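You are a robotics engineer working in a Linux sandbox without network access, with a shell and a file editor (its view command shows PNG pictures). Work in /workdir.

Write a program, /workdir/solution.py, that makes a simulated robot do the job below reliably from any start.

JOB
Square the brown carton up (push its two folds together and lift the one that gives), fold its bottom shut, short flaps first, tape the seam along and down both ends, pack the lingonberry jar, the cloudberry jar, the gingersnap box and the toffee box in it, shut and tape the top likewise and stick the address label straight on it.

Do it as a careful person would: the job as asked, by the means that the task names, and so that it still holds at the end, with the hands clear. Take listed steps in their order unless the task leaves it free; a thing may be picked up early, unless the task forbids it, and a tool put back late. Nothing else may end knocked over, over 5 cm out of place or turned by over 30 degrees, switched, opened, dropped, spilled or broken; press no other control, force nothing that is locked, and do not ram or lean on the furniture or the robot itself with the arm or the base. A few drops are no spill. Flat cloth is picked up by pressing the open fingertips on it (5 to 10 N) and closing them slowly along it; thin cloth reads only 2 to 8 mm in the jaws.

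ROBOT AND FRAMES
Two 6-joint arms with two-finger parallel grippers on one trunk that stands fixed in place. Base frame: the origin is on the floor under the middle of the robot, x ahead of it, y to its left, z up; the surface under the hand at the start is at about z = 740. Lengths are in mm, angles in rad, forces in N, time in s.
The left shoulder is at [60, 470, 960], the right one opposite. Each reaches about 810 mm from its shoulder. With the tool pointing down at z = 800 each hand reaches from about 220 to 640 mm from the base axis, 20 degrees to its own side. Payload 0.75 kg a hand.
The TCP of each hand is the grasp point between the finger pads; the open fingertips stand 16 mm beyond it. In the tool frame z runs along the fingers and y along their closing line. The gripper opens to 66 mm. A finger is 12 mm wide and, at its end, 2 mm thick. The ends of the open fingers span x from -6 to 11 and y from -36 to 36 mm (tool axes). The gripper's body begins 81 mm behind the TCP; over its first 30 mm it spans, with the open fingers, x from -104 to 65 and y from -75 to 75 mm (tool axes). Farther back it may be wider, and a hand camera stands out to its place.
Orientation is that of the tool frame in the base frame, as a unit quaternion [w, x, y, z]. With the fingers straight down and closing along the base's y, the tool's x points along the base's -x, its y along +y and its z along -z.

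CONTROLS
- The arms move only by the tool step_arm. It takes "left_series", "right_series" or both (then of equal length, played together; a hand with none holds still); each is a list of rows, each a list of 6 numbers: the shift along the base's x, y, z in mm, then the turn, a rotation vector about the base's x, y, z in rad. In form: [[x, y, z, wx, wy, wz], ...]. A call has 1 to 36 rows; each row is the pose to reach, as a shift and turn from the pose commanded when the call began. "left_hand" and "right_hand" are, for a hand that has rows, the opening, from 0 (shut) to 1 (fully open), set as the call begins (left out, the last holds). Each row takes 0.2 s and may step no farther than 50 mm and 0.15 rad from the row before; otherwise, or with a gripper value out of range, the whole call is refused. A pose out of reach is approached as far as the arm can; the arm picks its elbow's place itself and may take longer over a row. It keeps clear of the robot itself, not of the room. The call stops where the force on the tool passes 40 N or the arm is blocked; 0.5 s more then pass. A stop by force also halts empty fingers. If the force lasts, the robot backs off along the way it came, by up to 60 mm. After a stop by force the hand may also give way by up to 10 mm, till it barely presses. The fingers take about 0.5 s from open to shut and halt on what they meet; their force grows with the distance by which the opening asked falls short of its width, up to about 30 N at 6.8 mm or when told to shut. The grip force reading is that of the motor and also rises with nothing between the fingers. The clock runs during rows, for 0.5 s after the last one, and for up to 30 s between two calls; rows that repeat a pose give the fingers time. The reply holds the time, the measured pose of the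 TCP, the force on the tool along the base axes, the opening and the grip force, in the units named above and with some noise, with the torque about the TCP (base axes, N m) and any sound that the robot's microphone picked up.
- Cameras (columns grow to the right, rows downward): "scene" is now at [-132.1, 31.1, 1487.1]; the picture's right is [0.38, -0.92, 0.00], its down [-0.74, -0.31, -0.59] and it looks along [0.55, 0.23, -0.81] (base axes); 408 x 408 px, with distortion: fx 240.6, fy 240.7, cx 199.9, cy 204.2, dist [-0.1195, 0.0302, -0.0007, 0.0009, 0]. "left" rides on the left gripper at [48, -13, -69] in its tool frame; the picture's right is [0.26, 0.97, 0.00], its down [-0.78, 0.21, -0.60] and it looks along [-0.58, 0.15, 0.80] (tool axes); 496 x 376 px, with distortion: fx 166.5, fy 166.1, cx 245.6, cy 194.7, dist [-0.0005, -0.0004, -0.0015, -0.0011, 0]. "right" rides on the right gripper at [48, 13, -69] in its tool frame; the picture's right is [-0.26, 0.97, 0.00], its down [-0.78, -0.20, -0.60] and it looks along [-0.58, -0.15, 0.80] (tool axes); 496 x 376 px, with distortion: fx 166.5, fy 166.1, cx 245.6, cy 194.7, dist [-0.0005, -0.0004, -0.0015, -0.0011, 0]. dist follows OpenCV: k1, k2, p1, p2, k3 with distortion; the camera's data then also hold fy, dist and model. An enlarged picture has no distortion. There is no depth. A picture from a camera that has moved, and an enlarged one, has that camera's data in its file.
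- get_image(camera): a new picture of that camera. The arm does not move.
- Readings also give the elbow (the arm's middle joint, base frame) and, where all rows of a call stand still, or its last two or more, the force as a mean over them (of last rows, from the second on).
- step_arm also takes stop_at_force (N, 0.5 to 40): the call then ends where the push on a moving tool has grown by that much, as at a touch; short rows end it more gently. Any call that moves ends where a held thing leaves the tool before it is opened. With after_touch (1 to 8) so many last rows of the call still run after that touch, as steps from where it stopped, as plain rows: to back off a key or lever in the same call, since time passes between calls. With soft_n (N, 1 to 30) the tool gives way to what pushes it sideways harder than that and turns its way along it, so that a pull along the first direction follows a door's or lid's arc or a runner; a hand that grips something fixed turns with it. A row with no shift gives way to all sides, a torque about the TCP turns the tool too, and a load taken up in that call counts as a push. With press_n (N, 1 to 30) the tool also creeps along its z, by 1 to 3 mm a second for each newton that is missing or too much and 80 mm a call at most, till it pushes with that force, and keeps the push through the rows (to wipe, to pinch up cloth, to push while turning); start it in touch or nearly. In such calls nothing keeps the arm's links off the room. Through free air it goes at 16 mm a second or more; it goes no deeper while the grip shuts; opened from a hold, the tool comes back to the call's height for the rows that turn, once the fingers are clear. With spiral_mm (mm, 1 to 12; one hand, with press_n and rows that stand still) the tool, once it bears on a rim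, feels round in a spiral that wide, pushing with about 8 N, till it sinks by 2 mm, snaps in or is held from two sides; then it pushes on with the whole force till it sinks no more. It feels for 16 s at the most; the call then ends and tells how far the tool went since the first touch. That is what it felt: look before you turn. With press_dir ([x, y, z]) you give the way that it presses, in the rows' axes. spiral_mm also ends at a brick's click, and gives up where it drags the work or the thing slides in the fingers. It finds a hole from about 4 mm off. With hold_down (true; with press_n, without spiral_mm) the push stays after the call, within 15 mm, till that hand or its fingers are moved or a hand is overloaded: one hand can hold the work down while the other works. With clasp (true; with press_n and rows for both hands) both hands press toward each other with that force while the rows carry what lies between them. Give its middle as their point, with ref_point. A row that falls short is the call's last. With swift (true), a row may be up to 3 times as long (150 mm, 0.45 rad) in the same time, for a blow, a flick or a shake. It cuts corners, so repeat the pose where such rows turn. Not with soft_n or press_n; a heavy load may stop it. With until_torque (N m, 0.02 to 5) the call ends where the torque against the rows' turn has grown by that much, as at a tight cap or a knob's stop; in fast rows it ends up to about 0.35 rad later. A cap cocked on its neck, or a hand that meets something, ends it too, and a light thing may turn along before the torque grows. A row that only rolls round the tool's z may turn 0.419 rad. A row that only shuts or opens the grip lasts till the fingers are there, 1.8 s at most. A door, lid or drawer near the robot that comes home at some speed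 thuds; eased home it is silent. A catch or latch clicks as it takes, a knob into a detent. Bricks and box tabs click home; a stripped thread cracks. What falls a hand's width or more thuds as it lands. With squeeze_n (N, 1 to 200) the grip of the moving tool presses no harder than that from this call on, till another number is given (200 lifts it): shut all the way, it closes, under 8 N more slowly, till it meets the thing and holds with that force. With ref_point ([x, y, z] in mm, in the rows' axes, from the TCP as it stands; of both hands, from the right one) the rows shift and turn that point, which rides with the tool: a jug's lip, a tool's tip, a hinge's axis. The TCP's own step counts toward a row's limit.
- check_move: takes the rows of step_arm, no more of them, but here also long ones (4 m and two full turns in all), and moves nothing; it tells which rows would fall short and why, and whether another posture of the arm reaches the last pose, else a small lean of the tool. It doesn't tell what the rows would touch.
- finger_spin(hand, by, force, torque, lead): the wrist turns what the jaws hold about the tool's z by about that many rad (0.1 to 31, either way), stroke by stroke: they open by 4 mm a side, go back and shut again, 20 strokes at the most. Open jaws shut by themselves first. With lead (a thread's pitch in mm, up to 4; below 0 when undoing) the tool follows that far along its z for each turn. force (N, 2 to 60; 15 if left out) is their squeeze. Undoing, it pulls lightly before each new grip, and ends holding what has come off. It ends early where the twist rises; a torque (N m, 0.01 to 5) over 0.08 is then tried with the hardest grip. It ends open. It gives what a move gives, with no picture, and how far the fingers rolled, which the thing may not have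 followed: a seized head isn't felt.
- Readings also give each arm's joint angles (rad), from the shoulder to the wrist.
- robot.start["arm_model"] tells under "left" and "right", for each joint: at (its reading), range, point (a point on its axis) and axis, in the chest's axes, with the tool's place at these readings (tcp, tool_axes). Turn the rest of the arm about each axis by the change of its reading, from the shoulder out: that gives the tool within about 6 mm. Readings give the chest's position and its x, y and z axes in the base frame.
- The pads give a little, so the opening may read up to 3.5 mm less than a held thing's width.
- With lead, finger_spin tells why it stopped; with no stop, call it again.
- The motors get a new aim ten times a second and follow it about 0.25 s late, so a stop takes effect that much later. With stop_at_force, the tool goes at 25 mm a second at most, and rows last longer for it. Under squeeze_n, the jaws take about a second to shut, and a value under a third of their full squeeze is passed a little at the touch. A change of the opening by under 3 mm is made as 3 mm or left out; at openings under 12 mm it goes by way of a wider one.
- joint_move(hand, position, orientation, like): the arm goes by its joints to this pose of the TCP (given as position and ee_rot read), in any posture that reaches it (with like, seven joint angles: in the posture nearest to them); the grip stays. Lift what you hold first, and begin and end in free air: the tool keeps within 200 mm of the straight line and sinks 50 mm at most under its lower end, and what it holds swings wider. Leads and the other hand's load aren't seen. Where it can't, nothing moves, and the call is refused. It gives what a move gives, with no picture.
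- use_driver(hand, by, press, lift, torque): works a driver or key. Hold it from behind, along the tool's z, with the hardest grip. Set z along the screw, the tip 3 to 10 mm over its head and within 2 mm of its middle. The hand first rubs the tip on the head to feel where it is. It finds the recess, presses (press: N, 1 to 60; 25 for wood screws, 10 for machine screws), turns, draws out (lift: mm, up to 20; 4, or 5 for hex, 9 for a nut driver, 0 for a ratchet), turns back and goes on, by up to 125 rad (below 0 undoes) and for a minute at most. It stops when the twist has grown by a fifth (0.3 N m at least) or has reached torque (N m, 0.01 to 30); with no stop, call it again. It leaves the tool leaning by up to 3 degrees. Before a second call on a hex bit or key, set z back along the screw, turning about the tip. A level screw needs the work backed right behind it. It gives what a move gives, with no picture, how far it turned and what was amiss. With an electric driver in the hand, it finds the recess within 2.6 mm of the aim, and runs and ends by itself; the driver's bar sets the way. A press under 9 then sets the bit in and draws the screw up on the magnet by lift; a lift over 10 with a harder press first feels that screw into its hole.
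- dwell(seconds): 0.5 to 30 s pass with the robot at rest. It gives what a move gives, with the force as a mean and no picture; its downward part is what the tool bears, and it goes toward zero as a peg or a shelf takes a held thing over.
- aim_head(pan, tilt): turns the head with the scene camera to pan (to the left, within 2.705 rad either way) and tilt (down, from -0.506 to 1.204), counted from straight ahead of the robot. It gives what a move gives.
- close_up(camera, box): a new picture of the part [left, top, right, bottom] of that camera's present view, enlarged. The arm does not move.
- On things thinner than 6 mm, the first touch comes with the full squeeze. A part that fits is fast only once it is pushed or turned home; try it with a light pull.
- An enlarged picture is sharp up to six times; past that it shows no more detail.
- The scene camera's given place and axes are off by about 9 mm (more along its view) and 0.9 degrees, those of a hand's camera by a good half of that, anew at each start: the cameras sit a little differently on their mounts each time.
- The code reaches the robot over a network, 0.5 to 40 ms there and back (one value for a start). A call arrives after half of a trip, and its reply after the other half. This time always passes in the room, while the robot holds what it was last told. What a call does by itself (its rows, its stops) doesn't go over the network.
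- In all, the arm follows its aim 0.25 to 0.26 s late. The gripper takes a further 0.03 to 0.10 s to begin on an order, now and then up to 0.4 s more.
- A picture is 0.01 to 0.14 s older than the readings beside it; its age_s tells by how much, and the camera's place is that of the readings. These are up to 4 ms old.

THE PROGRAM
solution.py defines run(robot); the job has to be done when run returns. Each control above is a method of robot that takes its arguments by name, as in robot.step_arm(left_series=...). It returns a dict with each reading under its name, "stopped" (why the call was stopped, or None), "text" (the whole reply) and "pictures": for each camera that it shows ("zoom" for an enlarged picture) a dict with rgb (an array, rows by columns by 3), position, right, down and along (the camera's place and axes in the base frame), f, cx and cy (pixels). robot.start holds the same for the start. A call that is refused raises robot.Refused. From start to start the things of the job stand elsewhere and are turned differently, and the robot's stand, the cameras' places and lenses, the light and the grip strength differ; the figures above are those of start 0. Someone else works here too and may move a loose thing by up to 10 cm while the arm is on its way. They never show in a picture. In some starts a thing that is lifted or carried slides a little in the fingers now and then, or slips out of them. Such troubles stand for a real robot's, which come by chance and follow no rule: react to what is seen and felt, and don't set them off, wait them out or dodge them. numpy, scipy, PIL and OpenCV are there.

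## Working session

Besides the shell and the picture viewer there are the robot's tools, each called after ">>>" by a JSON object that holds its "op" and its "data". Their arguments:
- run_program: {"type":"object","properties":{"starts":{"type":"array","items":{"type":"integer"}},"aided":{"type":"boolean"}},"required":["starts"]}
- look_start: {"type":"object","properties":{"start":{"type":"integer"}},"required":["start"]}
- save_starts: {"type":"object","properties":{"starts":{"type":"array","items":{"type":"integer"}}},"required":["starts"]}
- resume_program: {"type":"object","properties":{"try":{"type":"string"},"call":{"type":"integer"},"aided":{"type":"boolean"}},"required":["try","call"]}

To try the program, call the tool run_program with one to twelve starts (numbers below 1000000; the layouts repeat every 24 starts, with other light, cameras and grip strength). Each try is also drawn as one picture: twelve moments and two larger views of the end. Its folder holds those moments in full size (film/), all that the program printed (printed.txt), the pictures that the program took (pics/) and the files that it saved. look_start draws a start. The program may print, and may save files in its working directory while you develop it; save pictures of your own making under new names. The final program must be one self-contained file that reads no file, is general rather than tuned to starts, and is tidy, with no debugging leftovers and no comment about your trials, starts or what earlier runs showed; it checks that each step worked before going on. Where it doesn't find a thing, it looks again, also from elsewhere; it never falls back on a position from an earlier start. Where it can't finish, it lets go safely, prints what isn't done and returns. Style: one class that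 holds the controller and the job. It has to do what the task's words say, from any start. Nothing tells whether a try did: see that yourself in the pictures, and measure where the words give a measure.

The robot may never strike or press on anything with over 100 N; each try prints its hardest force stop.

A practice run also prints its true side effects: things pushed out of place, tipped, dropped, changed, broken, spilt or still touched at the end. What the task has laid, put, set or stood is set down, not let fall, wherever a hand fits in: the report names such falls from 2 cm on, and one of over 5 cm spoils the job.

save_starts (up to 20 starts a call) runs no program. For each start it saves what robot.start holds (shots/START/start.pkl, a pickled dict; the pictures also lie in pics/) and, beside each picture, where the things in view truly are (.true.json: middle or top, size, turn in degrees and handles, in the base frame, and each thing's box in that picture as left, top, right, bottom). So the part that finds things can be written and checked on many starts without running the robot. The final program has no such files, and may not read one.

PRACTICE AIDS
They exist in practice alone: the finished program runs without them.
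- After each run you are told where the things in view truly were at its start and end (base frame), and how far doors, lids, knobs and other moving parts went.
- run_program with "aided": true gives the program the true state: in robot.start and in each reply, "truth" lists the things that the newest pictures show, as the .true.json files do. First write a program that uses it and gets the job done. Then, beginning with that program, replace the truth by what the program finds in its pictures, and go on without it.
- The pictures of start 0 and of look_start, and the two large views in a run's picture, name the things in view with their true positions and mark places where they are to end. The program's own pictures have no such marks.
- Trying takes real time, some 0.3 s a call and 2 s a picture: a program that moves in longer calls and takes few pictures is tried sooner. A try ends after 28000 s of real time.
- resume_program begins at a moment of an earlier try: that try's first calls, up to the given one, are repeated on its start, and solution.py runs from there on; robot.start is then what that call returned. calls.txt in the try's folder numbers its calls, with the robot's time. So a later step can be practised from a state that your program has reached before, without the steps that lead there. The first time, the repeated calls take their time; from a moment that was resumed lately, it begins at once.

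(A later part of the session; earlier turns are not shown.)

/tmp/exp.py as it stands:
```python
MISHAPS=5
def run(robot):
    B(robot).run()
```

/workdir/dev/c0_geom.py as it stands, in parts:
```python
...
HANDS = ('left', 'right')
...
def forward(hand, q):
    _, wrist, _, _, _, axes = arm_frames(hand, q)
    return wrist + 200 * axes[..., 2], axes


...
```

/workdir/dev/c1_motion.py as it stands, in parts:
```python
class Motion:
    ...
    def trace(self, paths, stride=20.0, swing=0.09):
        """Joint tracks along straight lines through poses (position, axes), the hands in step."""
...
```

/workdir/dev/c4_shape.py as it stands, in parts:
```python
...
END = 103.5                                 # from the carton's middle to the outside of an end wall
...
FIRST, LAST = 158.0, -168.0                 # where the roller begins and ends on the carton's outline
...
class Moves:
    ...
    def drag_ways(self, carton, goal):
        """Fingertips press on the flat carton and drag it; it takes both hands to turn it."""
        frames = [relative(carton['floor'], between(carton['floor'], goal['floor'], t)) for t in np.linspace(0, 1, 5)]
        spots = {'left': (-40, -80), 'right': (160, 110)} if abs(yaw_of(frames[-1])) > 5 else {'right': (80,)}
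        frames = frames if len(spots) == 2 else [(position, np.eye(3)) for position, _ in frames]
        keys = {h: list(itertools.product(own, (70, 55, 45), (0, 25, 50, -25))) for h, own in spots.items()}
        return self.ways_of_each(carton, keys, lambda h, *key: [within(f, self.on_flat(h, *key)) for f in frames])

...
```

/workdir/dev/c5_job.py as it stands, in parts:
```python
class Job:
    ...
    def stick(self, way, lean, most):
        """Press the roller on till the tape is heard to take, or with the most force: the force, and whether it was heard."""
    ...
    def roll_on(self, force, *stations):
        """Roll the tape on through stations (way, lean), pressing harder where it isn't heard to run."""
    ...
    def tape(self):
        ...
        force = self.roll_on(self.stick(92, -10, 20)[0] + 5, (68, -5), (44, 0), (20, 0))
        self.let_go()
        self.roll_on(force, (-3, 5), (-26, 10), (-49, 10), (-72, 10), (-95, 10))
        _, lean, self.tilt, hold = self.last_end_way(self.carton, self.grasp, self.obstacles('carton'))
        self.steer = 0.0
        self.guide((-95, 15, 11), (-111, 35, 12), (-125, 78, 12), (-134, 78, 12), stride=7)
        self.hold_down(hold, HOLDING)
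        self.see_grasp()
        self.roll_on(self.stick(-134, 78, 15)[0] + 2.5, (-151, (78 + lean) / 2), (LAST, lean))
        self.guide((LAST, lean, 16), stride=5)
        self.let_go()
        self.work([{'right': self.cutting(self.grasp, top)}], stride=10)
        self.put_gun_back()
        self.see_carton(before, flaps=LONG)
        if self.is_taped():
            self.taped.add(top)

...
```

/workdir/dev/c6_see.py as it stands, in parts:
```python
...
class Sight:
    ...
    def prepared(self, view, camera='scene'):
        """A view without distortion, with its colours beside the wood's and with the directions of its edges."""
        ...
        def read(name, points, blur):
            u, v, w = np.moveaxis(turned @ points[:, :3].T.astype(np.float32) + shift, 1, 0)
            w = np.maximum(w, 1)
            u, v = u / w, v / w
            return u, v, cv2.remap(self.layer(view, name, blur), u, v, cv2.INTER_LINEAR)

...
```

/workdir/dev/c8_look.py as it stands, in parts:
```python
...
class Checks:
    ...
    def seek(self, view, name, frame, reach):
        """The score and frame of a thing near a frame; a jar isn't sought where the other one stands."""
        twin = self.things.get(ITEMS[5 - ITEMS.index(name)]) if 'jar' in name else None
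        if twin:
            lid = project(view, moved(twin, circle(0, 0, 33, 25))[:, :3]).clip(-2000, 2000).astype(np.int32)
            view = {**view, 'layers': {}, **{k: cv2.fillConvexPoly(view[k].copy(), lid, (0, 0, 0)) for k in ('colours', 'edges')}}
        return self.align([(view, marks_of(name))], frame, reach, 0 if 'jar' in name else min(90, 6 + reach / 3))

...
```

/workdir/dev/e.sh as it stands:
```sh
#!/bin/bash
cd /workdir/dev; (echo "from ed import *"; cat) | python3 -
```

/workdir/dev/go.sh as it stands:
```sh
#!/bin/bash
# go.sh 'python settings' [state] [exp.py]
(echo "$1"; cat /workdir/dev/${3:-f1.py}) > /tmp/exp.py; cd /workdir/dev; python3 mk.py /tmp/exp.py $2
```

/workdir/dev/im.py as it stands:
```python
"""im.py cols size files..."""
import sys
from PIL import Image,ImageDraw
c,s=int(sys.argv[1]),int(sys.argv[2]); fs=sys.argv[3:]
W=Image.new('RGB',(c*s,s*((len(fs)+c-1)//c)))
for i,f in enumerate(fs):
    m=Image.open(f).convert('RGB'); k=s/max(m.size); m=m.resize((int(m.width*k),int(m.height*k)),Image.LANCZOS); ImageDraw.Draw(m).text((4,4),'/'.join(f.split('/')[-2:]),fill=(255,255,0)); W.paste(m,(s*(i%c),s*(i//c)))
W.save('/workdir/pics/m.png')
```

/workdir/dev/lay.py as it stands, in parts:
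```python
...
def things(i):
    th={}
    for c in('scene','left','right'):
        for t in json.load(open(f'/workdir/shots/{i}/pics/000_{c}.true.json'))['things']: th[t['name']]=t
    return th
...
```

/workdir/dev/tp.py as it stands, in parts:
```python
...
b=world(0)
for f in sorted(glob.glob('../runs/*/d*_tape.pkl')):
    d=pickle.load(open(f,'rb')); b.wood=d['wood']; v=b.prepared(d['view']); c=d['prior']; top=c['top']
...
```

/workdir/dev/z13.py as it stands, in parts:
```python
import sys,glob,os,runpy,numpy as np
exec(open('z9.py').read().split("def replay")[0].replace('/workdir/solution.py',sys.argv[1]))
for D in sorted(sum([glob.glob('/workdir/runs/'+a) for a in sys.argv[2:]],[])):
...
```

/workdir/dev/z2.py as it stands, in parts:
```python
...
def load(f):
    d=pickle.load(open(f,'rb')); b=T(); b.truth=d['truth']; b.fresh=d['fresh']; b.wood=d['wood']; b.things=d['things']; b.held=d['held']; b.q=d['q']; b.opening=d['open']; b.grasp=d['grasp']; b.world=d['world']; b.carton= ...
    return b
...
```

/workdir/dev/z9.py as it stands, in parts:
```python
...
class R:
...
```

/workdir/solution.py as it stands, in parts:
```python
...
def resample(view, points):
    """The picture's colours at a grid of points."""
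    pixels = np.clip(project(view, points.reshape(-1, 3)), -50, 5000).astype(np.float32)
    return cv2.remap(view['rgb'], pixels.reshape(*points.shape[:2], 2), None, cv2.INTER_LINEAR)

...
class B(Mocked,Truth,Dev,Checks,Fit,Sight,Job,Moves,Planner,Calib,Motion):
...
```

```bash
cd /workdir/dev; cat hs.py; for s in 181 191 194; do echo "-- $s"; grep -B4 -A5 '^STOP' ../runs/123_start$s/log.txt | grep -v REFUSED | cut -c1-150; done; grep -B6 -A3 'no room to tape' ../runs/123_start182/log.txt | cut -c1-150
```

```text
import pickle,sys,glob
import numpy as np
from c0_geom import *
np.set_printoptions(precision=0,suppress=True,linewidth=170)
d=sorted(glob.glob('/workdir/runs/*_start%s'%sys.argv[1]))[-1]; T=pickle.load(open(d+'/trace.pkl','rb'))
for t in T:
    if int(sys.argv[2])<=t['n']<=int(sys.argv[3]) and t['name']=='step_arm':
        out=[]
        for h in HANDS:
            if t[h]['moved']:
                p,R=relative(t['floor'],forward(h,t[h]['q'])); a=relative(t['floor'],forward(h,t[h]['aim']))[0]
                out.append('%s %s lag %s F %s w%.0f'%(h[0],p,a-p,t[h]['F']@t['floor'][1],t[h]['w']))
        print(t['n'],*out,t['heard'][7:60],t['stop'] and 'STOP' or '')
-- 181
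72 135s carton 450 0.60 [ 380. -205.] -67 lean 1 [-8. -5.  2.  1.] | err [2. 2.] 0 tilt 0 lean 2 [0. 0. 0. 0.]
== 72 square_up 135s cpu 47
   pick square the carton up 1 {'left': (0, 66, 38), 'right': (0, 62, 0)}
104   opened [0.43, 0.56, 0.51]  err [-0.  1.] 0 tilt 1 lean 36 [0. 0. 0. 0.]
STOP 109 stopped in row 4 (left hand): the force on the tool passed its limit at 40 N (the readings
113 197s carton 450 0.65 [ 417. -254.] -60 lean 87 [0. 0. 2. 2.] | err [-1.  2.] -0 tilt 0 lean 88 [0. 0. 0. 0.]
== 113 stand_up 197s cpu 48
   pick turn the carton 7 {'left': (42, 0, -20), 'right': (42, 0, -20)}
122 224s carton 450 0.63 [ 423. -244.] -44 lean 85 [-1. -3.  1.  2.] | err [0. 1.] -0 tilt 0 lean 85 [0. 0. 0. 0.]
== 122 stand_up 224s cpu 55
-- 191
== 380 pack 674s cpu 48
381    see15 toffee 0.82 [293. 233.] [0. 0. 0.] 0 tilt 0
383    confirm toffee 0.74 [293. 233.] [0. 0. 0.] 0 tilt 0
385    confirm toffee 0.35 [283. 240.] [-35. -12.   0.] 0 tilt 0
STOP 387 stopped in row 6 (left hand): the force on the tool passed its limit at 40 N (the readings
STOP 388 stopped in row 4 (left hand): the force on the tool passed its limit at 40 N (the readings
Mishap: the left hand is held up.
397 696s carton 450 0.59 [ 360. -143.] -53 lean 92 [-65.   4. -58.  -1.] | err [-0.  0.] 0 tilt 90 lean 93 [-64.   1. -60.   0.]
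398    see15 gun 0.86 [ 474. -398.] [-6.  2.  0.] -1 tilt 0
399    see15 label 0.79 [497. 199.] [-0. -1.  0.] 0 tilt 0
400    see15 toffee 0.35 [294. 245.] [-35.  -2.   0.] 0 tilt 0
-- 194
== 42 drag 60s cpu 21
55 87s carton 450 0.58 [440. -95.] -100 lean 2 [-6. -1.  3.  2.] | err [-0.  3.] -0 tilt 0 lean 2 [0. 0. 0. 0.]
== 55 square_up 87s cpu 22
   pick square the carton up 6 {'left': (-25, 66, 20), 'right': (-25, 55, 38)}
STOP 73 stopped in row 5 (right hand): the force on the tool passed its limit at 48 N (the reading
76   opened [0.14, 0.17, 0.17]  err [-4.  5.] -1 tilt 0 lean 2 [0. 0. 0. 0.]
84 133s carton 450 0.57 [438. -98.] -98 lean 2 [-8. -1.  3.  2.] | err [-1.  4.] 0 tilt 0 lean 2 [0. 0. 0. 0.]
== 84 square_up 133s cpu 23
116   opened [0.31, 0.63, 0.4]  err [ 6. -3.] 0 tilt 0 lean 36 [0. 0. 0. 0.]
125 195s carton 450 0.68 [ 422. -193.] -95 lean 87 [-1.  1.  3. -1.] | err [-1.  3.] 0 tilt 0 lean 87 [0. 0. 0. 0.]
== 145 tape 259s cpu 31
146    see15 gun 0.86 [ 395. -422.] [-0.  2.  0.] 1 tilt 0
149    confirm gun 0.41 [ 394. -423.] [-2.  1.  0.] 1 tilt 0
151    confirm gun 0.27 [ 389. -421.] [-7.  2.  0.] 2 tilt 0
157   grasp 0.47 turn -18 err [ 2. -9.  3.] w 22.1
   pick tape the right end -175 (-65, (-12, 0, 0, 45))
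Mishap: there is no room to tape the right end.
165   grasp 0.55 turn -18 err [ 2. -9.  4.] w 22.1
167   grasp 0.48 turn -18 err [  2. -10.   5.] w 22.1
175    see15 gun 0.88 [ 396. -417.] [-1.  2.  0.] 0 tilt 0
```

```bash
cd /workdir/dev; python3 hs.py 200 518 526; python3 hs.py 194 535 544;  python3 hs.py 180 510 554 | cut -c1-150; python3 im.py 4 400 $(for s in 200 194 180 183; do ls ../runs/123_start$s/s*_tape.png | tail -2; done)
```

```text
519 r [-293.   19.  155.] lag [0. 0. 2.] F [-14.  11. -12.] w22  
520 r [-289.   18.  157.] lag [4. 2. 1.] F [-14.   7. -13.] w22  
521 r [-288.   20.  157.] lag [3. 2. 1.] F [-3. -3. -8.] w22 rip 
522 r [-282.   23.  156.] lag [ 3.  1. -5.] F [-9.  1.  0.] w22  
523 r [-282.   23.  155.] lag [  8.   3. -10.] F [-9.  0.  1.] w22  
525 l [  7.  32. 122.] lag [-1. -0. -3.] F [ 8.  1. 24.] w54  
526 l [  6.  32. 151.] lag [ 0.  0. -2.] F [-1.  0. -6.] w56  
536 r [-295.   23.  156.] lag [1. 0. 1.] F [-14.   8. -13.] w22  
537 r [-288.   24.  157.] lag [ 1.  0. -0.] F [-13.   8. -12.] w22  
538 r [-287.   23.  157.] lag [0. 1. 0.] F [-16.   7. -13.] w22  
539 r [-287.   24.  157.] lag [-0.  0. -0.] F [-10.   2. -10.] w22 rip 
540 r [-282.   27.  154.] lag [ 0. -1. -3.] F [-9.  2.  2.] w22  
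541 r [-281.   27.  154.] lag [ 6.  1. -8.] F [-14.   1.   3.] w22  
543 l [  6.  29. 121.] lag [ 0.  3. -2.] F [-8.  1. 24.] w56  
544 l [  6.  29. 149.] lag [ 0.  3. -0.] F [-3. -0. -7.] w56  
511 r [274.   4. 173.] lag [-0. -1. -0.] F [4. 2. 1.] w22  
512 r [268.   3. 172.] lag [-2.  0.  1.] F [  7.   7. -13.] w22  
513 r [267.   3. 172.] lag [-1.  1.  0.] F [  5.   3. -14.] w22  
514 r [266.   4. 172.] lag [0. 1. 0.] F [  4.  -2. -10.] w22  
515 r [263.   6. 173.] lag [ 3. -1. -1.] F [ 3. -2. -8.] w22 rip 
516 r [257.   4. 181.] lag [ 8. -1.  3.] F [  7.   7. -16.] w24 snap, rip 
517 r [272.   3. 224.] lag [ 0. -0.  2.] F [  7.   8. -15.] w23  
518 r [273.   5. 201.] lag [ 1. -1. -1.] F [-5. -8.  2.] w23  
519 r [265.   4. 200.] lag [ 1. -1.  0.] F [  7.   6. -16.] w23  
520 r [263.   6. 201.] lag [ 3. -1. -0.] F [ 2. -0. -8.] w23  
521 r [259.   7. 201.] lag [ 7. -3. -1.] F [ 4.  2. -9.] w23  
522 r [258.   7. 201.] lag [ 8. -3. -0.] F [  4.   6. -13.] w23  
523 r [257.   4. 200.] lag [ 9. -3.  0.] F [  8.   8. -10.] w24 snap, rip 
524 r [156.   1. 305.] lag [-1. -0.  2.] F [  6.  11. -10.] w22  
525 r [155.   3. 298.] lag [1. 1. 1.] F [-2. -6.  0.] w22  
526 r [156.   4. 297.] lag [-1.  1. -6.] F [ 1. -1.  7.] w22 rip 
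527 r [156.   2. 297.] lag [-0.  0. -6.] F [ 3. 10. -5.] w22  
528 r [156.   2. 297.] lag [-1.  0. -6.] F [ 3. 10. -2.] w22  
529 r [119.   1. 300.] lag [-3.  0. -5.] F [5. 8. 2.] w22 rip 
530 r [ 79.   3. 303.] lag [-3.  1. -4.] F [4. 6. 2.] w22 rip, rip 
531 r [ 55.   4. 305.] lag [-3.  0. -5.] F [ 3. -7.  8.] w22 rip 
532 l [-15.  -1. 123.] lag [-1.  1. -4.] F [-2. -1.  8.] w66  
533 l [-17.  -0. 158.] lag [1. 0. 1.] F [ 0.  0. -8.] w66  
534 l [-551.  385.  347.] lag [0. 0. 3.] F [5. 8. 4.] w66  
535 r [ 15.   6. 306.] lag [-2. -2. -4.] F [ 5. -8. 12.] w22 rip 
536 r [-24.   4. 307.] lag [-2. -1. -5.] F [ 7. -6. 11.] w22 rip 
537 r [-47.   4. 307.] lag [-1. -1. -5.] F [ 6. -6. 11.] w22 rip 
538 r [-71.   4. 307.] lag [-1. -1. -4.] F [ 6. -6. 11.] w22 rip 
539 r [-93.   4. 306.] lag [-2. -1. -4.] F [ 7. -5. 11.] w22 rip 
540 r [-284.   19.  184.] lag [-14.   2. -27.] F [10. -7.  0.] w22 rip 
541 r [-297.   21.  159.] lag [-0. -1. -2.] F [10. -6.  2.] w22  
542 l [  6.  33. 155.] lag [ 1. -1. -3.] F [-19.   3.   1.] w40  
543 l [  8.  32. 123.] lag [-1.  0. -4.] F [0. 1. 6.] w40  
544 l [  8.  31. 123.] lag [-2.  1. -4.] F [ 5. -0. 24.] w40  
546 r [-299.   20.  159.] lag [ 1. -0.  0.] F [-0.  1. -5.] w22  
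547 r [-292.   19.  160.] lag [ 2.  0. -1.] F [ -8.   4. -12.] w22  
548 r [-291.   19.  160.] lag [ 1.  0. -1.] F [-11.   6. -11.] w22  
549 r [-290.   20.  161.] lag [-0. -1. -3.] F [-10.   2. -11.] w22 rip 
550 r [-280.   25.  155.] lag [-5. -3. -1.] F [-3.  0.  0.] w23  
551 r [-269.   28.  148.] lag [-10.  -6.  -0.] F [-6.  0.  3.] w24  
553 l [  6.  27. 121.] lag [ 0.  5. -3.] F [-12.   0.  24.] w53  
554 l [  6.  29. 148.] lag [0. 3. 1.] F [ 0. -0. -6.] w56  
```

View /workdir/pics/m.png

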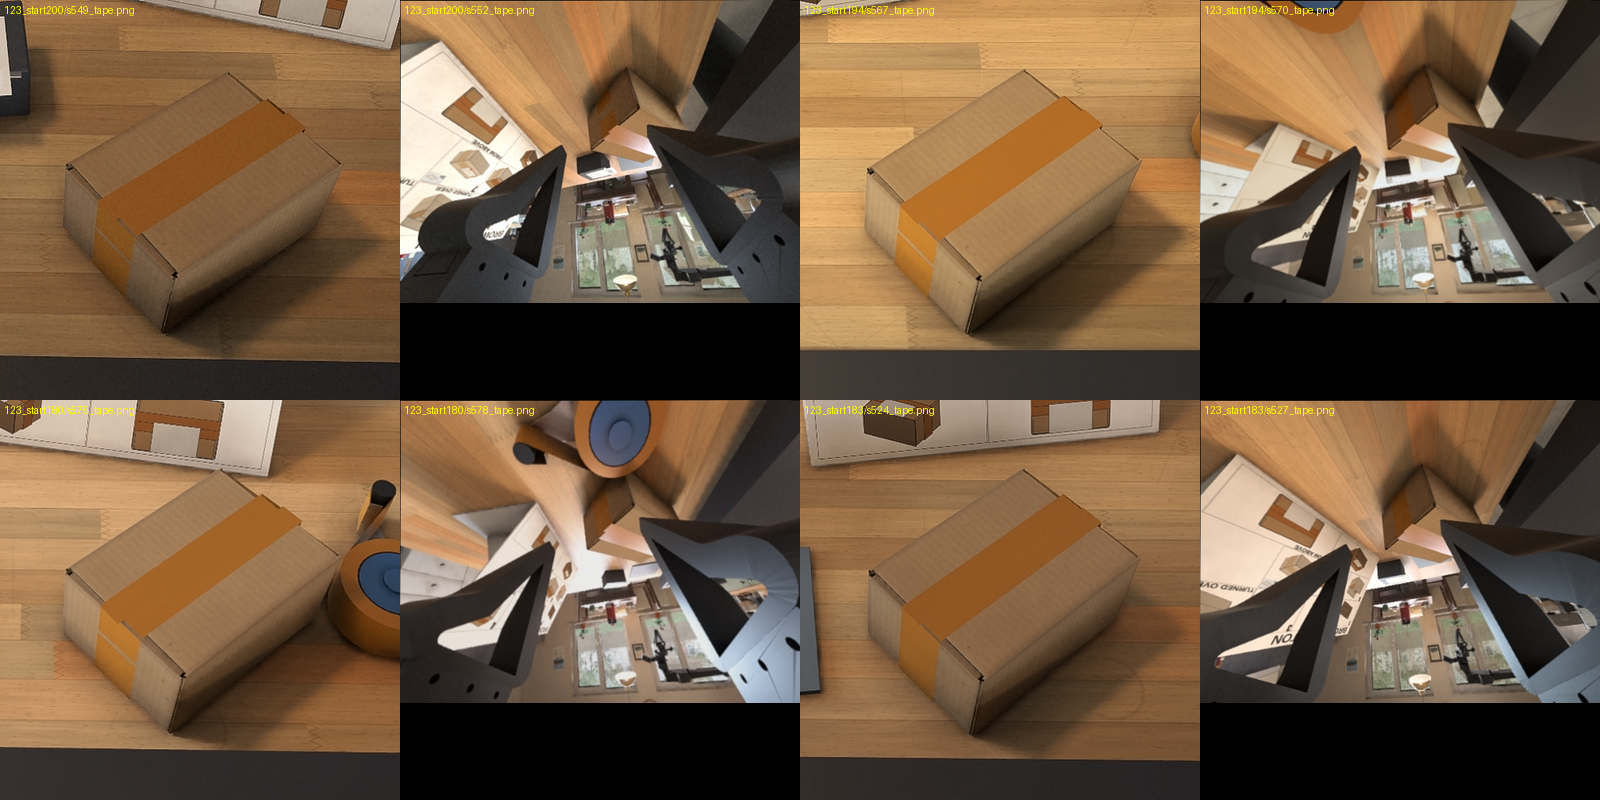

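```bash
cd /workdir/dev; cat > z15.py <<'EOF'
"""rectified ends: z15.py RUNDIR..."""
import sys,glob,pickle,runpy,numpy as np,cv2
g=runpy.run_path('/workdir/solution.py'); globals().update({k:v for k,v in g.items() if not k.startswith('__')})
rows=[]
for D in sum([sorted(glob.glob('/workdir/runs/'+a)) for a in sys.argv[1:]],[]):
    F=sorted(glob.glob(D+'/d*_tape.pkl')); row=[]; done={}
    for f in F:
        d=pickle.load(open(f,'rb')); c=d['prior']; v=d['view']; head=v['position'][2]>1400
        z,y=np.mgrid[-8:84:.6,-45:45:.6]; x=np.full_like(y,-END if head else END)
        grid=c['floor'][0]+np.dstack([x,y,c['top']-z])@c['floor'][1].T
        im=resample(v,grid).astype(float); im=np.clip(im*150/np.percentile(im,85),0,255).astype(np.uint8)
        for k in(0,25,50): im[int((k+8)/.6),:12]=(0,255,0)
        done[c['top']<150,not head]=im
    im=np.vstack([done.get(k,np.zeros((154,150,3),np.uint8)) for k in((0,0),(0,1),(1,0),(1,1))]); cv2.putText(im,D[-3:],(50,14),0,.5,(255,255,0)); rows.append(np.pad(im,((0,0),(0,3),(0,0))))
cv2.imwrite('/workdir/pics/m.png',np.hstack(rows)[...,::-1])
EOF
python3 z15.py '123_*'; sed -n '/^def outline/,/^class/p' c4_shape.py | head -24; sed -n '/def at_seam/,/def gun_ways/p' c4_shape.py | grep -n -A22 -E "def (at_seam|last_end_way|first_end_ways|cutting)" | cut -d- -f2- | head -90
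```

```text
def outline(top, way):
    """The roller's middle, and the outward normal, `way` mm from the middle of the seam, over the edge and down the end."""
    flat, radius = END - 6, ROLLER_RADIUS + 5
    angle = np.clip((abs(way) - flat) / radius, 0, math.pi / 2)
    normal = vec(np.sign(way) * math.sin(angle), 0, math.cos(angle))
    down = max(0.0, abs(way) - flat - radius * math.pi / 2)
    return vec(np.clip(way, -flat, flat), 0, top - 5 - down) + radius * normal, normal


def leading(axes, normal, spots):
    """Of the tool's spots the one that first meets a face with this normal."""
    return min(spots, key=lambda s: normal @ axes @ vec(*s))


def span(frames, carton):
    """Points on the carton at each of its frames."""
    points = (skin(carton_boxes(carton), 45) - carton['frame'][0]) @ carton['frame'][1]
    return np.array([p + points @ r.T for p, r in frames])


class Moves:
1:    def at_seam(grasp, top, way, lean, off=0.0, y=0.0, tilt=0.0):
        """The right hand with the gun's roller `off` the carton's outline; at lean 0 the gun's nose points down.
        On the left end wall, a tilt lifts the wrist."""
        middle, normal = outline(top, way)
        axes = rx(-np.interp(lean, (35, 60), (0, tilt))) @ np.column_stack([(sin(lean), 0, -cos(lean)), (cos(lean), 0, sin(lean)), (0, -1, 0)])
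        return carrier((middle + off * normal + vec(0, y, 0) - axes @ ROLLER, axes), grasp)

8:    def cutting(self, grasp, top):
        """The gun so far above the tape's end that its blade has cut the tape."""
        return raised(self.at_seam(grasp, top, LAST, 65, 22), 150)

    @staticmethod
    def at_end_wall(hand, frame, gap, roll, tilt):
        """The fingertips at an end wall, for a frame that lies midway between the hands and rolls with the carton.
        The right hand rolls along and bears the carton, so it has to stay about level: steep fingertips slip."""
        normal = SIDE[hand] * frame[1][:, 0]
        axes = (frame[1] if hand == 'right' else rz(yaw_of(frame))) @ facing(hand, 0, 0, -SIDE[hand] * roll)
        if hand == 'right' and -axes[2, 0] * sin(tilt) > 0.22:
            tilt = math.degrees(math.asin(-0.22 / axes[2, 0]))
        axes = axes @ ry(tilt)
        return reaching(frame[0] + (END + gap) * normal, axes, leading(axes, normal, [TOE, HEEL]))

    # ------------------------------------------------------------ the variants

    @staticmethod
    def ways_of_each(carton, keys, poses):
        """For each hand its variants: poses(hand, *key) in the carton's floor frame, entered from above."""
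        def ways(hand):
            for key in keys[hand]:
                path = [within(carton['floor'], p) for p in poses(hand, *key)]
-
97:    def first_end_ways(self, carton, grasp):
        top = carton['top']
        for lean in (-65, -55, -45):
            gun = [self.at_seam(grasp, top, *p) for p in ((FIRST, lean, 25), (FIRST, lean), (124, lean), (95, -10), (25, -5))]
            for hold in ((-12, 0, 0, 45), (-12, 0, 0, 37), (-12, 0, 15, 37)):
                yield (lean, hold), on_floor(carton, [{'left': self.on_top(top, 0, *hold), 'right': g} for g in gun])

np.inf):
        """The room, the gun's last lean and its tilt, and the left hand's hold for the left end, where the arms cross.
        Leaning the gun less and tilting it lift the hand off the robot's base, but the blade must not reach the wall."""
        top, walls, gun = carton['top'], carton_boxes(carton), placed(grasp, GUN)
        holds = list(itertools.product((10, -30), (0, 30), (-10, 15, -30, 35, -50), (45, 55, 35, 65)))
        best = (beat, None, None, None)
        for lean, tilt in ((78, 0), (78, 12), (74, 14), (70, 14)):
            stations = (-125, 78, 12), (-134, 78, -5), (LAST, lean)
            path = [self.at_seam(grasp, top, *p, tilt=tilt) for p in stations] + [self.cutting(grasp, top)]
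            right, room = inverse('right', *map(np.array, zip(*[within(carton['floor'], p) for p in path])), TAPING['right'])
            room = min(room.min() - 10, self.clearance('right', right, avoid, walls, HANDLE, gun).min() + 16)
            if room > best[0] and best[0] < 15:
                poses = [[within(carton['floor'], self.on_top(top, z, *hold)) for hold in holds] for z in (-6, 40)]
                (left, reach), (_, above) = (inverse('left', *map(np.array, zip(*p)), TAPING['left']) for p in poses)
                reach = np.min([reach, above, self.clearance('left', left, avoid, walls, HOLDING, []) - 4], axis=0) + 10
                apart = self.clearance('left', left, [], self.arm_boxes('right', right[1], HANDLE, gun), HOLDING, []) - 4
                rooms = np.minimum(np.minimum(apart, reach), room)
                k = np.argmax(rooms + 0.05 * np.minimum(np.minimum(apart, reach), 40))
                best = max(best, (rooms[k], lean, tilt, holds[k]), key=lambda b: b[0])
        return best

    def pinch_ways(self, carton, goal):
        """A hand pinches a flap and carries the carton to its goal."""
```

View /workdir/pics/m.png

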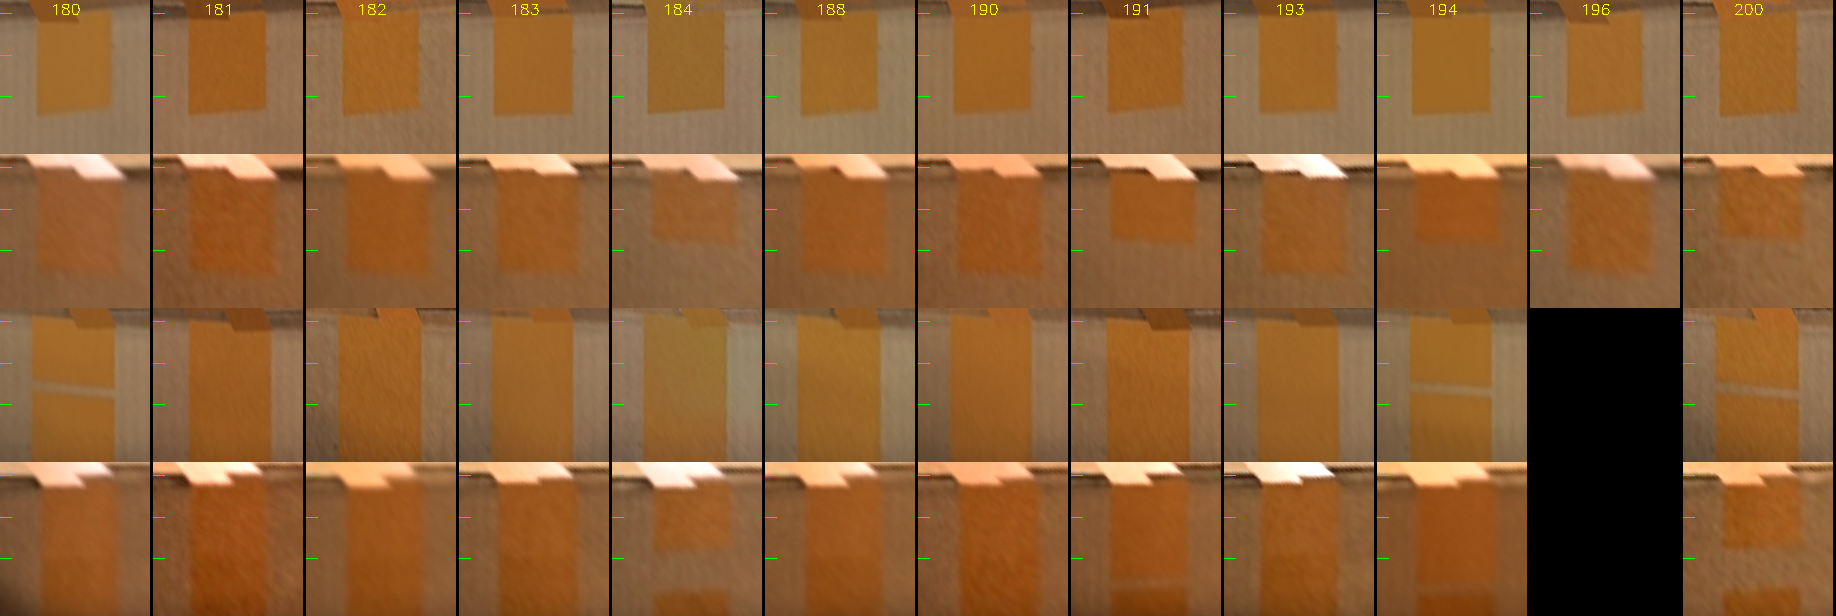

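```bash
cd /workdir/dev; awk '$1>=230 && $1<=244' ../runs/121_start197/calls.txt | cut -c1-200; echo; grep -n -B12 -A3 'gun has slipped' ../runs/117_start165/log.txt | cut -c1-170 | head -24; grep -h -B1 -A1 'held thing left' ../runs/1[012]*/log.txt | grep -v '^--' | cut -c1-100; grep -c 'slipped' ../runs/1[012]*/log.txt | grep -v ':0'; D=../runs/123_start196; python3 im.py 4 420 $D/s414_mishap.png $D/s425_thing.png $D/s431_thing.png $D/s433_thing.png 2>&1 | tail -1; ls $D | grep mishap | head -2
```

```text
230 412.7 s step_arm
231 414.0 s step_arm
232 415.5 s step_arm
233 417.0 s step_arm
234 421.4 s step_arm
235 425.7 s step_arm
236 425.7 s get_image
237 431.6 s step_arm
238 432.8 s joint_move
239 440.6 s step_arm
240 444.6 s step_arm
241 446.6 s step_arm
242 447.7 s step_arm
243 449.0 s step_arm
244 450.1 s step_arm

34-== 243 tape 487s cpu 65
35-244    see15 gun 0.81 [ 479. -530.] [-0.  2.  0.] 0 tilt 0
36-247    confirm gun 0.42 [ 479. -531.] [0. 1. 0.] 1 tilt 0
37-249    confirm gun 0.31 [ 477. -533.] [-1. -1.  0.] 0 tilt 0
38-255   grasp 0.62 turn -0 err [ 2. -4.  1.] w 21.9
39-264   grasp 0.52 turn -1 err [-2. -4.  2.] w 21.9
40-293   grasp 0.59 turn -1 err [-1. -4.  2.] w 21.9
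41-  >> 305 heard: snap
42-306   grasp 0.34 turn -8 err [ -3. -17.  27.] w 22.7
43-306   grasp 0.34 turn -8 err [ -3. -17.  27.] w 22.7
44-STOP 310 stopped in row 16 (right hand): the held thing left the tool; the commanded pose is now th
45-  >> 310 heard: thud
46:Mishap: the tape gun has slipped out.
47-321 644s carton 450 0.60 [ 368. -110.] -50 lean 87 [90. 90. 90. 90.] | err [0. 1.] 0 tilt 90 lean 87 [90. 92. 90. 92.]
48-322    see15 gun 0.04 [ 471. -530.]
49-324    see150 gun 0.10 [ 633. -614.]
401    confirm lingon 0.76 [405. 292.] [-2. -0.  0.]  tilt 0
STOP 404 stopped in row 3 (left hand): the held thing left the tool; the commanded pose is now the 
413    set lingon left [-150.   45.   33.] -104 tilt 0
415    confirm ginger 0.48 [221. 194.] [-2.  3. -1.] -1 tilt 4
STOP 418 stopped in row 4 (left hand): the held thing left the tool; the commanded pose is now the 
Mishap: the gingersnap box has slipped out.
378    confirm ginger 0.50 [233. 352.] [ 2. -3.  0.] -1 tilt 0
STOP 381 stopped in row 5 (left hand): the held thing left the tool; the commanded pose is now the 
Mishap: the gingersnap box has slipped out.
403    confirm ginger 0.48 [228. 351.] [ 2. -3.  0.] 0 tilt 0
STOP 411 stopped in row 3 (left hand): the held thing left the tool; the commanded pose is now the 
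415    set ginger left [-184.   27.   20.] 140 tilt 0
306   grasp 0.34 turn -8 err [ -3. -17.  27.] w 22.7
STOP 310 stopped in row 16 (right hand): the held thing left the tool; the commanded pose is now th
  >> 310 heard: thud
454    confirm ginger 0.62 [394. 175.] [ 1. -1.  0.] 0 tilt 0
STOP 457 stopped in row 8 (left hand): the held thing left the tool; the commanded pose is now the 
Mishap: the gingersnap box has slipped out.
   pick put the tape gun back -3 
STOP 221 stopped in row 8 (right hand): the held thing left the tool; the commanded pose is now the
228    see15 gun 0.06 [ 429. -425.] [ 23. -93.   0.] -42 tilt 0
359    confirm ginger 0.47 [271.  46.] [1. 2. 0.] 1 tilt 0
STOP 362 stopped in row 6 (right hand): the held thing left the tool; the commanded pose is now the
Mishap: the gingersnap box has slipped out.
297    confirm ginger 0.53 [314. 329.] [0. 0. 0.] -1 tilt 0
STOP 300 stopped in row 8 (left hand): the held thing left the tool; the commanded pose is now the 
Mishap: the gingersnap box has slipped out.
408    confirm lingon 0.72 [377. 371.] [-2. -1.  0.]  tilt 0
STOP 411 stopped in row 8 (left hand): the held thing left the tool; the commanded pose is now the 
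Mishap: the lingonberry jar has slipped out.
../runs/117_start155/log.txt:1
../runs/117_start163/log.txt:1
../runs/117_start165/log.txt:2
../runs/118_start170/log.txt:1
../runs/123_start180/log.txt:1
../runs/123_start196/log.txt:1
d414_mishap.pkl
d464_mishap.pkl
```

```bash
cd /workdir/dev; sed -n '/def swing/,/def park/p' c3_plan.py; sed -n '/def leap/,/def trace/p' c1_motion.py | head -40; sed -n '/def travel/,/def swing/p' c3_plan.py | head -50
```

```text
    def swing(self, hand, track, grips):
        """Play a track, and leap where the wrist changes the side to which it is bent."""
        bends = np.array(track)[:, 4] * np.sign(self.aim[hand][4])
        if bends.min() >= 0:
            return self.play({hand: track}, grips)
        change = int(np.argmax(bends < 0))
        before = max((k + 1 for k in range(change) if bends[k] > 0.22), default=0)
        after = next((k for k in range(change, len(track)) if abs(bends[k]) > 0.22), len(track) - 1)
        if before and not self.play({hand: track[:before]}, grips):
            return False
        reached = self.leap(hand, track[after:after + 4])
        return reached is not None and self.swing(hand, track[after + reached:], grips)

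    def arrive(self, *hands):
        for hand in hands:
            if not self.held[hand]:
                self.take_in(hand, 0.8 if np.linalg.norm(self.lag(hand)) > 3 else 0.25)

    def posture(self, hand, pose):
        (q, room), (flipped, other) = inverse(hand, *pose, 1), inverse(hand, *pose, -1)
        if max(room, other) < -11:
            raise Failed(f'the {hand} hand cannot reach {np.round(pose[0])}')
        return q if room > min(0, other - 8) else flipped

    def park(self, *hands, pace=1.0):
    def leap(self, hand, goals):
        """Go by the joints, the only sure way through the straight wrist, to the first posture that the robot accepts;
        gives its number, or None if the arm doesn't get there."""
        for k, q in enumerate(goals):
            order = self.order(hand, q)
            position, axes = forward(hand, order)
            with contextlib.suppress(self.robot.Refused):
                went = not self.call('joint_move', hand=hand, position=position.tolist(), like=np.insert(order, 2, 0).tolist(),
                                     orientation=np.roll(Rotation.from_matrix(axes).as_quat(), 1).tolist())['stopped']
                self.sent[hand] = order
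                break
        else:
            went = self.send({hand: list(np.linspace(self.sent[hand], order, 9)[1:])})
        if went and np.abs(self.joints(hand) - q).max() < 0.15:
            return k
        return self.resync(hand)

    def trace(self, paths, stride=20.0, swing=0.09):
    def travel(self, goals, grips=None, pace=1.0, without=()):
        """Go to joint angles through free air, both arms at once where they keep clear of each other."""
        grips, avoid = grips or {}, self.obstacles(*without)
        widths = {**self.opening, **grips}
        if len(goals) == 2:
            tracks = {h: self.sweep(h, self.free_way(h, q, avoid, widths[h]), pace) for h, q in goals.items()}
            pairs = [[t[min(k, len(t) - 1)] for t in (tracks['left'], tracks['right'])]
                     for k in range(max(len(t) for t in tracks.values()))]
            apart = [self.clearance('left', [a], self.arm_boxes('right', b), opening=66)[0] for a, b in pairs]
            bent = all(np.abs(np.array(t)[:, 4]).min() > 0.1 for t in tracks.values())
            if bent and min(apart) >= min(25, apart[0] - 2, apart[-1] - 2) and self.play(tracks, grips):
                return self.arrive(*goals)
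        for hand in sorted(goals, key=lambda h: SIDE[h] * forward(h, goals[h])[0][1]):
            others = avoid + self.arm_boxes(OTHER[hand], self.aim[OTHER[hand]])
            for _ in range(3):
                track = self.sweep(hand, self.free_way(hand, goals[hand], others, widths[hand]), pace)
                if self.swing(hand, track, {hand: grips[hand]} if hand in grips else None):
                    break
                self.resync(hand)
            else:
                raise Failed(f'the {hand} arm does not get through')
            self.arrive(hand)

    def swing(self, hand, track, grips):
```

```bash
cd /workdir/dev; D=../runs/123_start196; python3 im.py 4 420 $D/s414_mishap.png $D/s425_thing.png $D/s431_thing.png $D/s433_thing.png; cat > z16.py <<'EOF'
"""gun transit: z16.py RUNGLOB : per call with the gun in hand after the last snap"""
import pickle,sys,glob
from c0_geom import *
np.set_printoptions(precision=2,suppress=True,linewidth=170)
T=pickle.load(open(glob.glob('/workdir/runs/'+sys.argv[1])[-1]+'/trace.pkl','rb'))
for t in T:
    if int(sys.argv[2])<=t['n']<=int(sys.argv[3]):
        r=t['right']; p,R=forward('right',r['q']); print(t['n'],t['name'],'%.1f'%t['t'],p.round(),'z',R[:,2],'x',R[:,0],np.degrees(r['q']).round(),'w',r['w'],r['F'].round(),t['heard'][7:30],t['stop'] and 'STOP')
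EOF
python3 z16.py 117_start165 303 311; grep -l 'STOP 221' ../runs/1*/log.txt; sed -n '/def free_way/,/def travel/p' c3_plan.py
```

```text
303 step_arm 602.0 [226. 136. 940.] z [0.87 0.49 0.  ] x [ 0.48 -0.85 -0.22] [  91.   48.   77.   72.  -67. -128.] w 22.7 [  1. -14.   0.]  None
304 step_arm 606.4 [225. 136. 940.] z [0.87 0.49 0.  ] x [ 0.48 -0.85 -0.22] [  91.   48.   77.   72.  -67. -128.] w 22.7 [  0. -11.   0.]  None
305 step_arm 610.7 [ 236.  125. 1122.] z [ 0.87  0.5  -0.01] x [ 0.45 -0.79 -0.43] [  90.   30.   73.   83.  -60. -140.] w 22.7 [ -2.  -1. -11.] snap None
307 step_arm 615.1 [ 462.   82. 1092.] z [ 0.72  0.68 -0.16] x [-0.2  -0.02 -0.98] [ 58.  29.  74.  76. -15. -66.] w 21.9 [ 9. 14. -8.]  None
308 joint_move 616.4 [ 558.  -15. 1064.] z [ 0.59  0.75 -0.3 ] x [-0.74  0.36 -0.57] [ 39.  28.  75.  70.  13. -20.] w 21.9 [14. 11. -9.]  None
309 step_arm 624.1 [ 531. -423. 1027.] z [ 0.07  0.85 -0.52] x [0.62 0.37 0.7 ] [-15.  25.  79.  57.  91. 108.] w 21.9 [17. -4. -5.]  None
310 step_arm 628.4 [ 444. -539.  954.] z [-0.07  0.91 -0.4 ] x [1.   0.09 0.03] [-32.  32.  88.  50. 106. 135.] w 0.0 [-0. -0.  0.] thud STOP
311 step_arm 629.5 [ 442. -538.  919.] z [-0.09  0.91 -0.4 ] x [1.  0.1 0. ] [-32.  36.  89.  48. 103. 132.] w 0.0 [ 4. -3.  4.]  None
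../runs/118_start170/log.txt
    def free_way(self, hand, goal, avoid, opening):
        """Postures from the arm's present one to `goal` between which it is clear of everything."""
        for options in ((28, 1.5, 0), (16, 1.5, 0), (22, 4, 250), (12, 8, 400), (6, 14, 800)):
            way = self.search_way(hand, goal, avoid, opening, *options)
            if way is not None:
                return way
        raise Failed(f'the {hand} arm finds no free way')

    def search_way(self, hand, goal, avoid, opening, margin, give, tries):
        start = self.aim[hand]
        ends = self.clearance(hand, [start, goal], avoid, opening=opening)
        ends = np.minimum(np.maximum(ends - give, np.minimum(ends - 1.5, 1)), margin)
        tips = forward(hand, np.array([start, goal]))[0]

        def clear(a, b):
            way = np.linspace(a, b, 2 + int(np.abs((b - a) * (1.3, 1.3, 1, 0.5, 0.6, 0.4)).sum() / 0.04))
            away = np.linalg.norm(forward(hand, way)[0][:, None] - tips, axis=2)
            need = np.minimum((ends + np.maximum(away - 15, 0) * margin / 200).min(axis=1), margin)
            for part in (slice(None, None, 5), slice(None)):
                if (self.clearance(hand, way[part], avoid, opening=opening) < need[part]).any():
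                    return False
            return True

        def exits(q):
            """Postures just above or behind one."""
            pose, found = forward(hand, q), [q]
            for up, back in ((50, 0), (0, 60), (60, 60), (130, 0), (130, 90), (220, 40)):
                near, room = inverse(hand, *raised(backed(pose, back), up), np.sign(q[4]))
                if room > 0 and np.abs(near - q).max() < 1.2:
                    found.append(near)
            found += [q + vec(0, -lift, 0, 0, 0, 0) for lift in (0.2, 0.45, 0.8) if q[1] - lift > -1.2]
            return [e for e in found if e is q or clear(q, e)]

        def length(way):
            return np.abs(np.diff(way, axis=0) * (1.3, 1.3, 1, 0.5, 0.6, 0.5)).max(axis=1).sum() + 0.03 * len(way)

        def nearest(tree, q):
            return tree[np.argmin(np.linalg.norm((np.array([branch[-1] for branch in tree]) - q) * (1.3, 1.3, 1, 0.5, 0.6, 0.4), axis=1))]

        if clear(start, goal):
            return [goal]
        first, last = exits(start), exits(goal)
        for way in sorted(([start, a, b, goal] for a in first for b in last), key=length):
            if clear(way[1], way[2]):
                return way[1:]
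        random = np.random.default_rng(tries)
        trees = [[start, q] for q in first], [[goal, q] for q in last]
        for attempt in range(tries):
            own, other = trees[attempt % 2], trees[1 - attempt % 2]
            target = (start + goal) / 2 + vec(0, -0.35, -0.2, 0, 0, 0) + random.normal(size=6) * (0.5, 0.35, 0.45, 1, 0.9, 0.6)
            target = np.clip(target, JOINT_RANGE[:, 0] + 0.2, JOINT_RANGE[:, 1] - 0.2)
            branch = nearest(own, target)
            q = branch[-1] + (target - branch[-1]) * min(1, 0.6 / length([branch[-1], target]))
            if clear(branch[-1], q):
                own.append(branch + [q])
                if clear(q, nearest(other, q)[-1]):
                    way = (own[-1] + nearest(other, q)[::-1])[::1 - 2 * (attempt % 2)]
                    kept = [0]
                    while kept[-1] < len(way) - 1:
                        kept.append(next(k for k in range(len(way) - 1, 0, -1) if k == kept[-1] + 1 or clear(way[kept[-1]], way[k])))
                    return [way[k] for k in kept[1:]]
        return None

    def sweep(self, hand, way, pace):
        """A track through postures, easing in and out."""
        way = np.array([self.aim[hand], *way])
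        fine = np.concatenate([way[:1]] + [np.linspace(a, b, 25)[1:] for a, b in zip(way, way[1:])])
        p, r = forward(hand, fine)
        steps = np.max([np.linalg.norm(np.diff(p, axis=0), axis=1) / 42, np.abs(np.diff(fine, axis=0)).max(axis=1) / 0.14,
                        np.linalg.norm(turn_of(r[1:] @ np.swapaxes(r[:-1], 1, 2)), axis=1) / 0.125], axis=0)
        rows = np.r_[0, np.cumsum(steps + 1e-6)] / pace
        marks = np.r_[np.linspace(0, rows[-1], math.ceil(rows[-1]) + 1)[1:-1], rows[-1] - min(0.3, rows[-1] / 3), rows[-1]]
        return list(np.column_stack([np.interp(marks, rows, fine[:, j]) for j in range(6)]))

    def travel(self, goals, grips=None, pace=1.0, without=()):
```

View /workdir/pics/m.png

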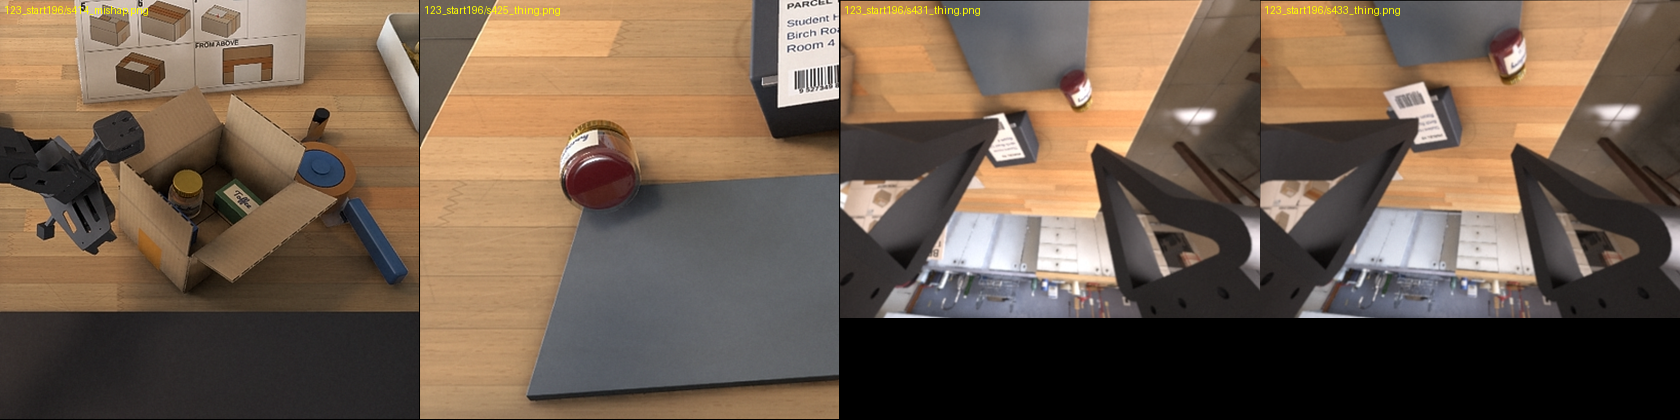

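```bash
cd /workdir/dev; ./e.sh <<'EOF'
sub('c5_job.py',"""        self.roll_on(self.stick(-134, 78, 15)[0] + 2.5, (-151, (78 + lean) / 2), (LAST, lean))
""","""        with contextlib.suppress(Failed):       # how far down the tape has come is seen afterwards
            self.roll_on(self.stick(-134, 78, 15)[0] + 2.5, (-151, (78 + lean) / 2), (LAST, lean))
""")
EOF
./go.sh 'MISHAPS=0; UNTIL="roll_over"'; cat > z17.py <<'EOF'
import sys,glob,pickle,runpy,numpy as np,cv2
exec(open('z9.py').read().split("def replay")[0])
for D in sorted(glob.glob('/workdir/runs/123_*')):
    for f in sorted(glob.glob(D+'/d*_thing.pkl')):
        d=pickle.load(open(f,'rb'))
        if d['how']!='confirm': continue
        b=B(R()); b.wood=d['wood']; b.things=d['things']; name=d['name']; old=b.things[name]
        hand=min(HANDS,key=lambda h:np.linalg.norm(forward(h,d['q'][h])[0]-old[0])); v=b.prepared(d['view'],hand)
        s=b.seek(v,name,old,10)[0]
        if s<0.45:
            s2,f2=b.seek(v,name,old,110); print(D[-3:],f[-13:-10],name[:6],'%.2f wide %.2f'%(s,s2),(f2[0]-old[0]).round(),flush=True)
EOF
python3 z17.py | awk '{printf "%s | ", $0} NR%3==0{print ""}'
```

```text
180 154 gun 0.45 wide 0.45 [ 0. -1.  0.] | 180 156 gun 0.39 wide 0.39 [ 1. -2.  0.] | 180 451 cloudb 0.45 wide 0.45 [-5.  3.  0.] | 
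180 495 gun 0.42 wide 0.42 [ 1. -1.  0.] | 181 167 gun 0.44 wide 0.44 [-1. -1.  0.] | 181 169 gun 0.34 wide 0.34 [-1. -1.  0.] | 
181 489 gun 0.35 wide 0.35 [-1. -1.  0.] | 182 149 gun 0.41 wide 0.40 [-2. -1.  0.] | 182 151 gun 0.27 wide 0.27 [-7.  1.  0.] | 
182 187 gun 0.43 wide 0.43 [-1. -1.  0.] | 182 189 gun 0.32 wide 0.32 [-1. -2.  0.] | 182 358 ginger 0.43 wide 0.43 [ 1. -4.  0.] | 
182 492 gun 0.43 wide 0.43 [-1. -1.  0.] | 182 494 gun 0.31 wide 0.31 [-6. -4.  0.] | 183 139 gun 0.43 wide 0.43 [-0. -1.  0.] | 
183 141 gun 0.37 wide 0.37 [-2. -2.  0.] | 183 449 gun 0.45 wide 0.45 [0. 0. 0.] | 183 451 gun 0.36 wide 0.35 [-2. -2.  0.] | 
184 178 gun 0.36 wide 0.36 [ 1. -1.  0.] | 184 509 gun 0.37 wide 0.37 [ 1. -1.  0.] | 188 143 gun 0.43 wide 0.43 [-1. -1.  0.] | 
188 145 gun 0.32 wide 0.32 [-2. -1.  0.] | 188 457 gun 0.44 wide 0.44 [-1. -1.  0.] | 188 459 gun 0.29 wide 0.29 [-1. -1.  0.] | 
190 151 gun 0.44 wide 0.44 [-1. -1.  0.] | 190 153 gun 0.37 wide 0.37 [-1. -1.  0.] | 190 333 ginger 0.43 wide 0.43 [ 1. -4.  0.] | 
190 349 ginger 0.45 wide 0.45 [ 1. -3.  0.] | 190 471 gun 0.35 wide 0.35 [-2. -2.  0.] | 191 147 gun 0.42 wide 0.42 [ 0. -1.  0.] | 
191 149 gun 0.33 wide 0.33 [ 0. -2.  0.] | 191 236 gun 0.43 wide 0.43 [-0. -1.  0.] | 191 238 gun 0.34 wide 0.34 [ 0. -2.  0.] | 
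191 385 toffee 0.35 wide 0.65 [25. 18.  0.] | 191 599 gun 0.45 wide 0.45 [ 0. -1.  0.] | 191 601 gun 0.35 wide 0.35 [ 0. -2.  0.] | 
193 147 gun 0.40 wide 0.40 [-1. -3.  0.] | 193 411 cloudb 0.42 wide 0.42 [-1.  4.  0.] | 193 428 cloudb 0.41 wide 0.41 [-1.  4.  0.] | 
193 445 cloudb 0.42 wide 0.42 [-1.  4.  0.] | 193 524 gun 0.41 wide 0.41 [ 1. -3.  0.] | 194 174 gun 0.45 wide 0.45 [ 0. -1.  0.] | 
194 176 gun 0.39 wide 0.39 [ 0. -1.  0.] | 194 444 cloudb 0.43 wide 0.43 [ 5. -1.  0.] | 194 489 gun 0.35 wide 0.35 [ 0. -1.  0.] | 
196 159 gun 0.43 wide 0.43 [-0. -1.  0.] | 196 161 gun 0.35 wide 0.35 [ 0. -1.  0.] | 200 146 gun 0.38 wide 0.38 [-1. -0.  0.] | 
200 472 gun 0.37 wide 0.37 [-1. -0.  0.] | 
```

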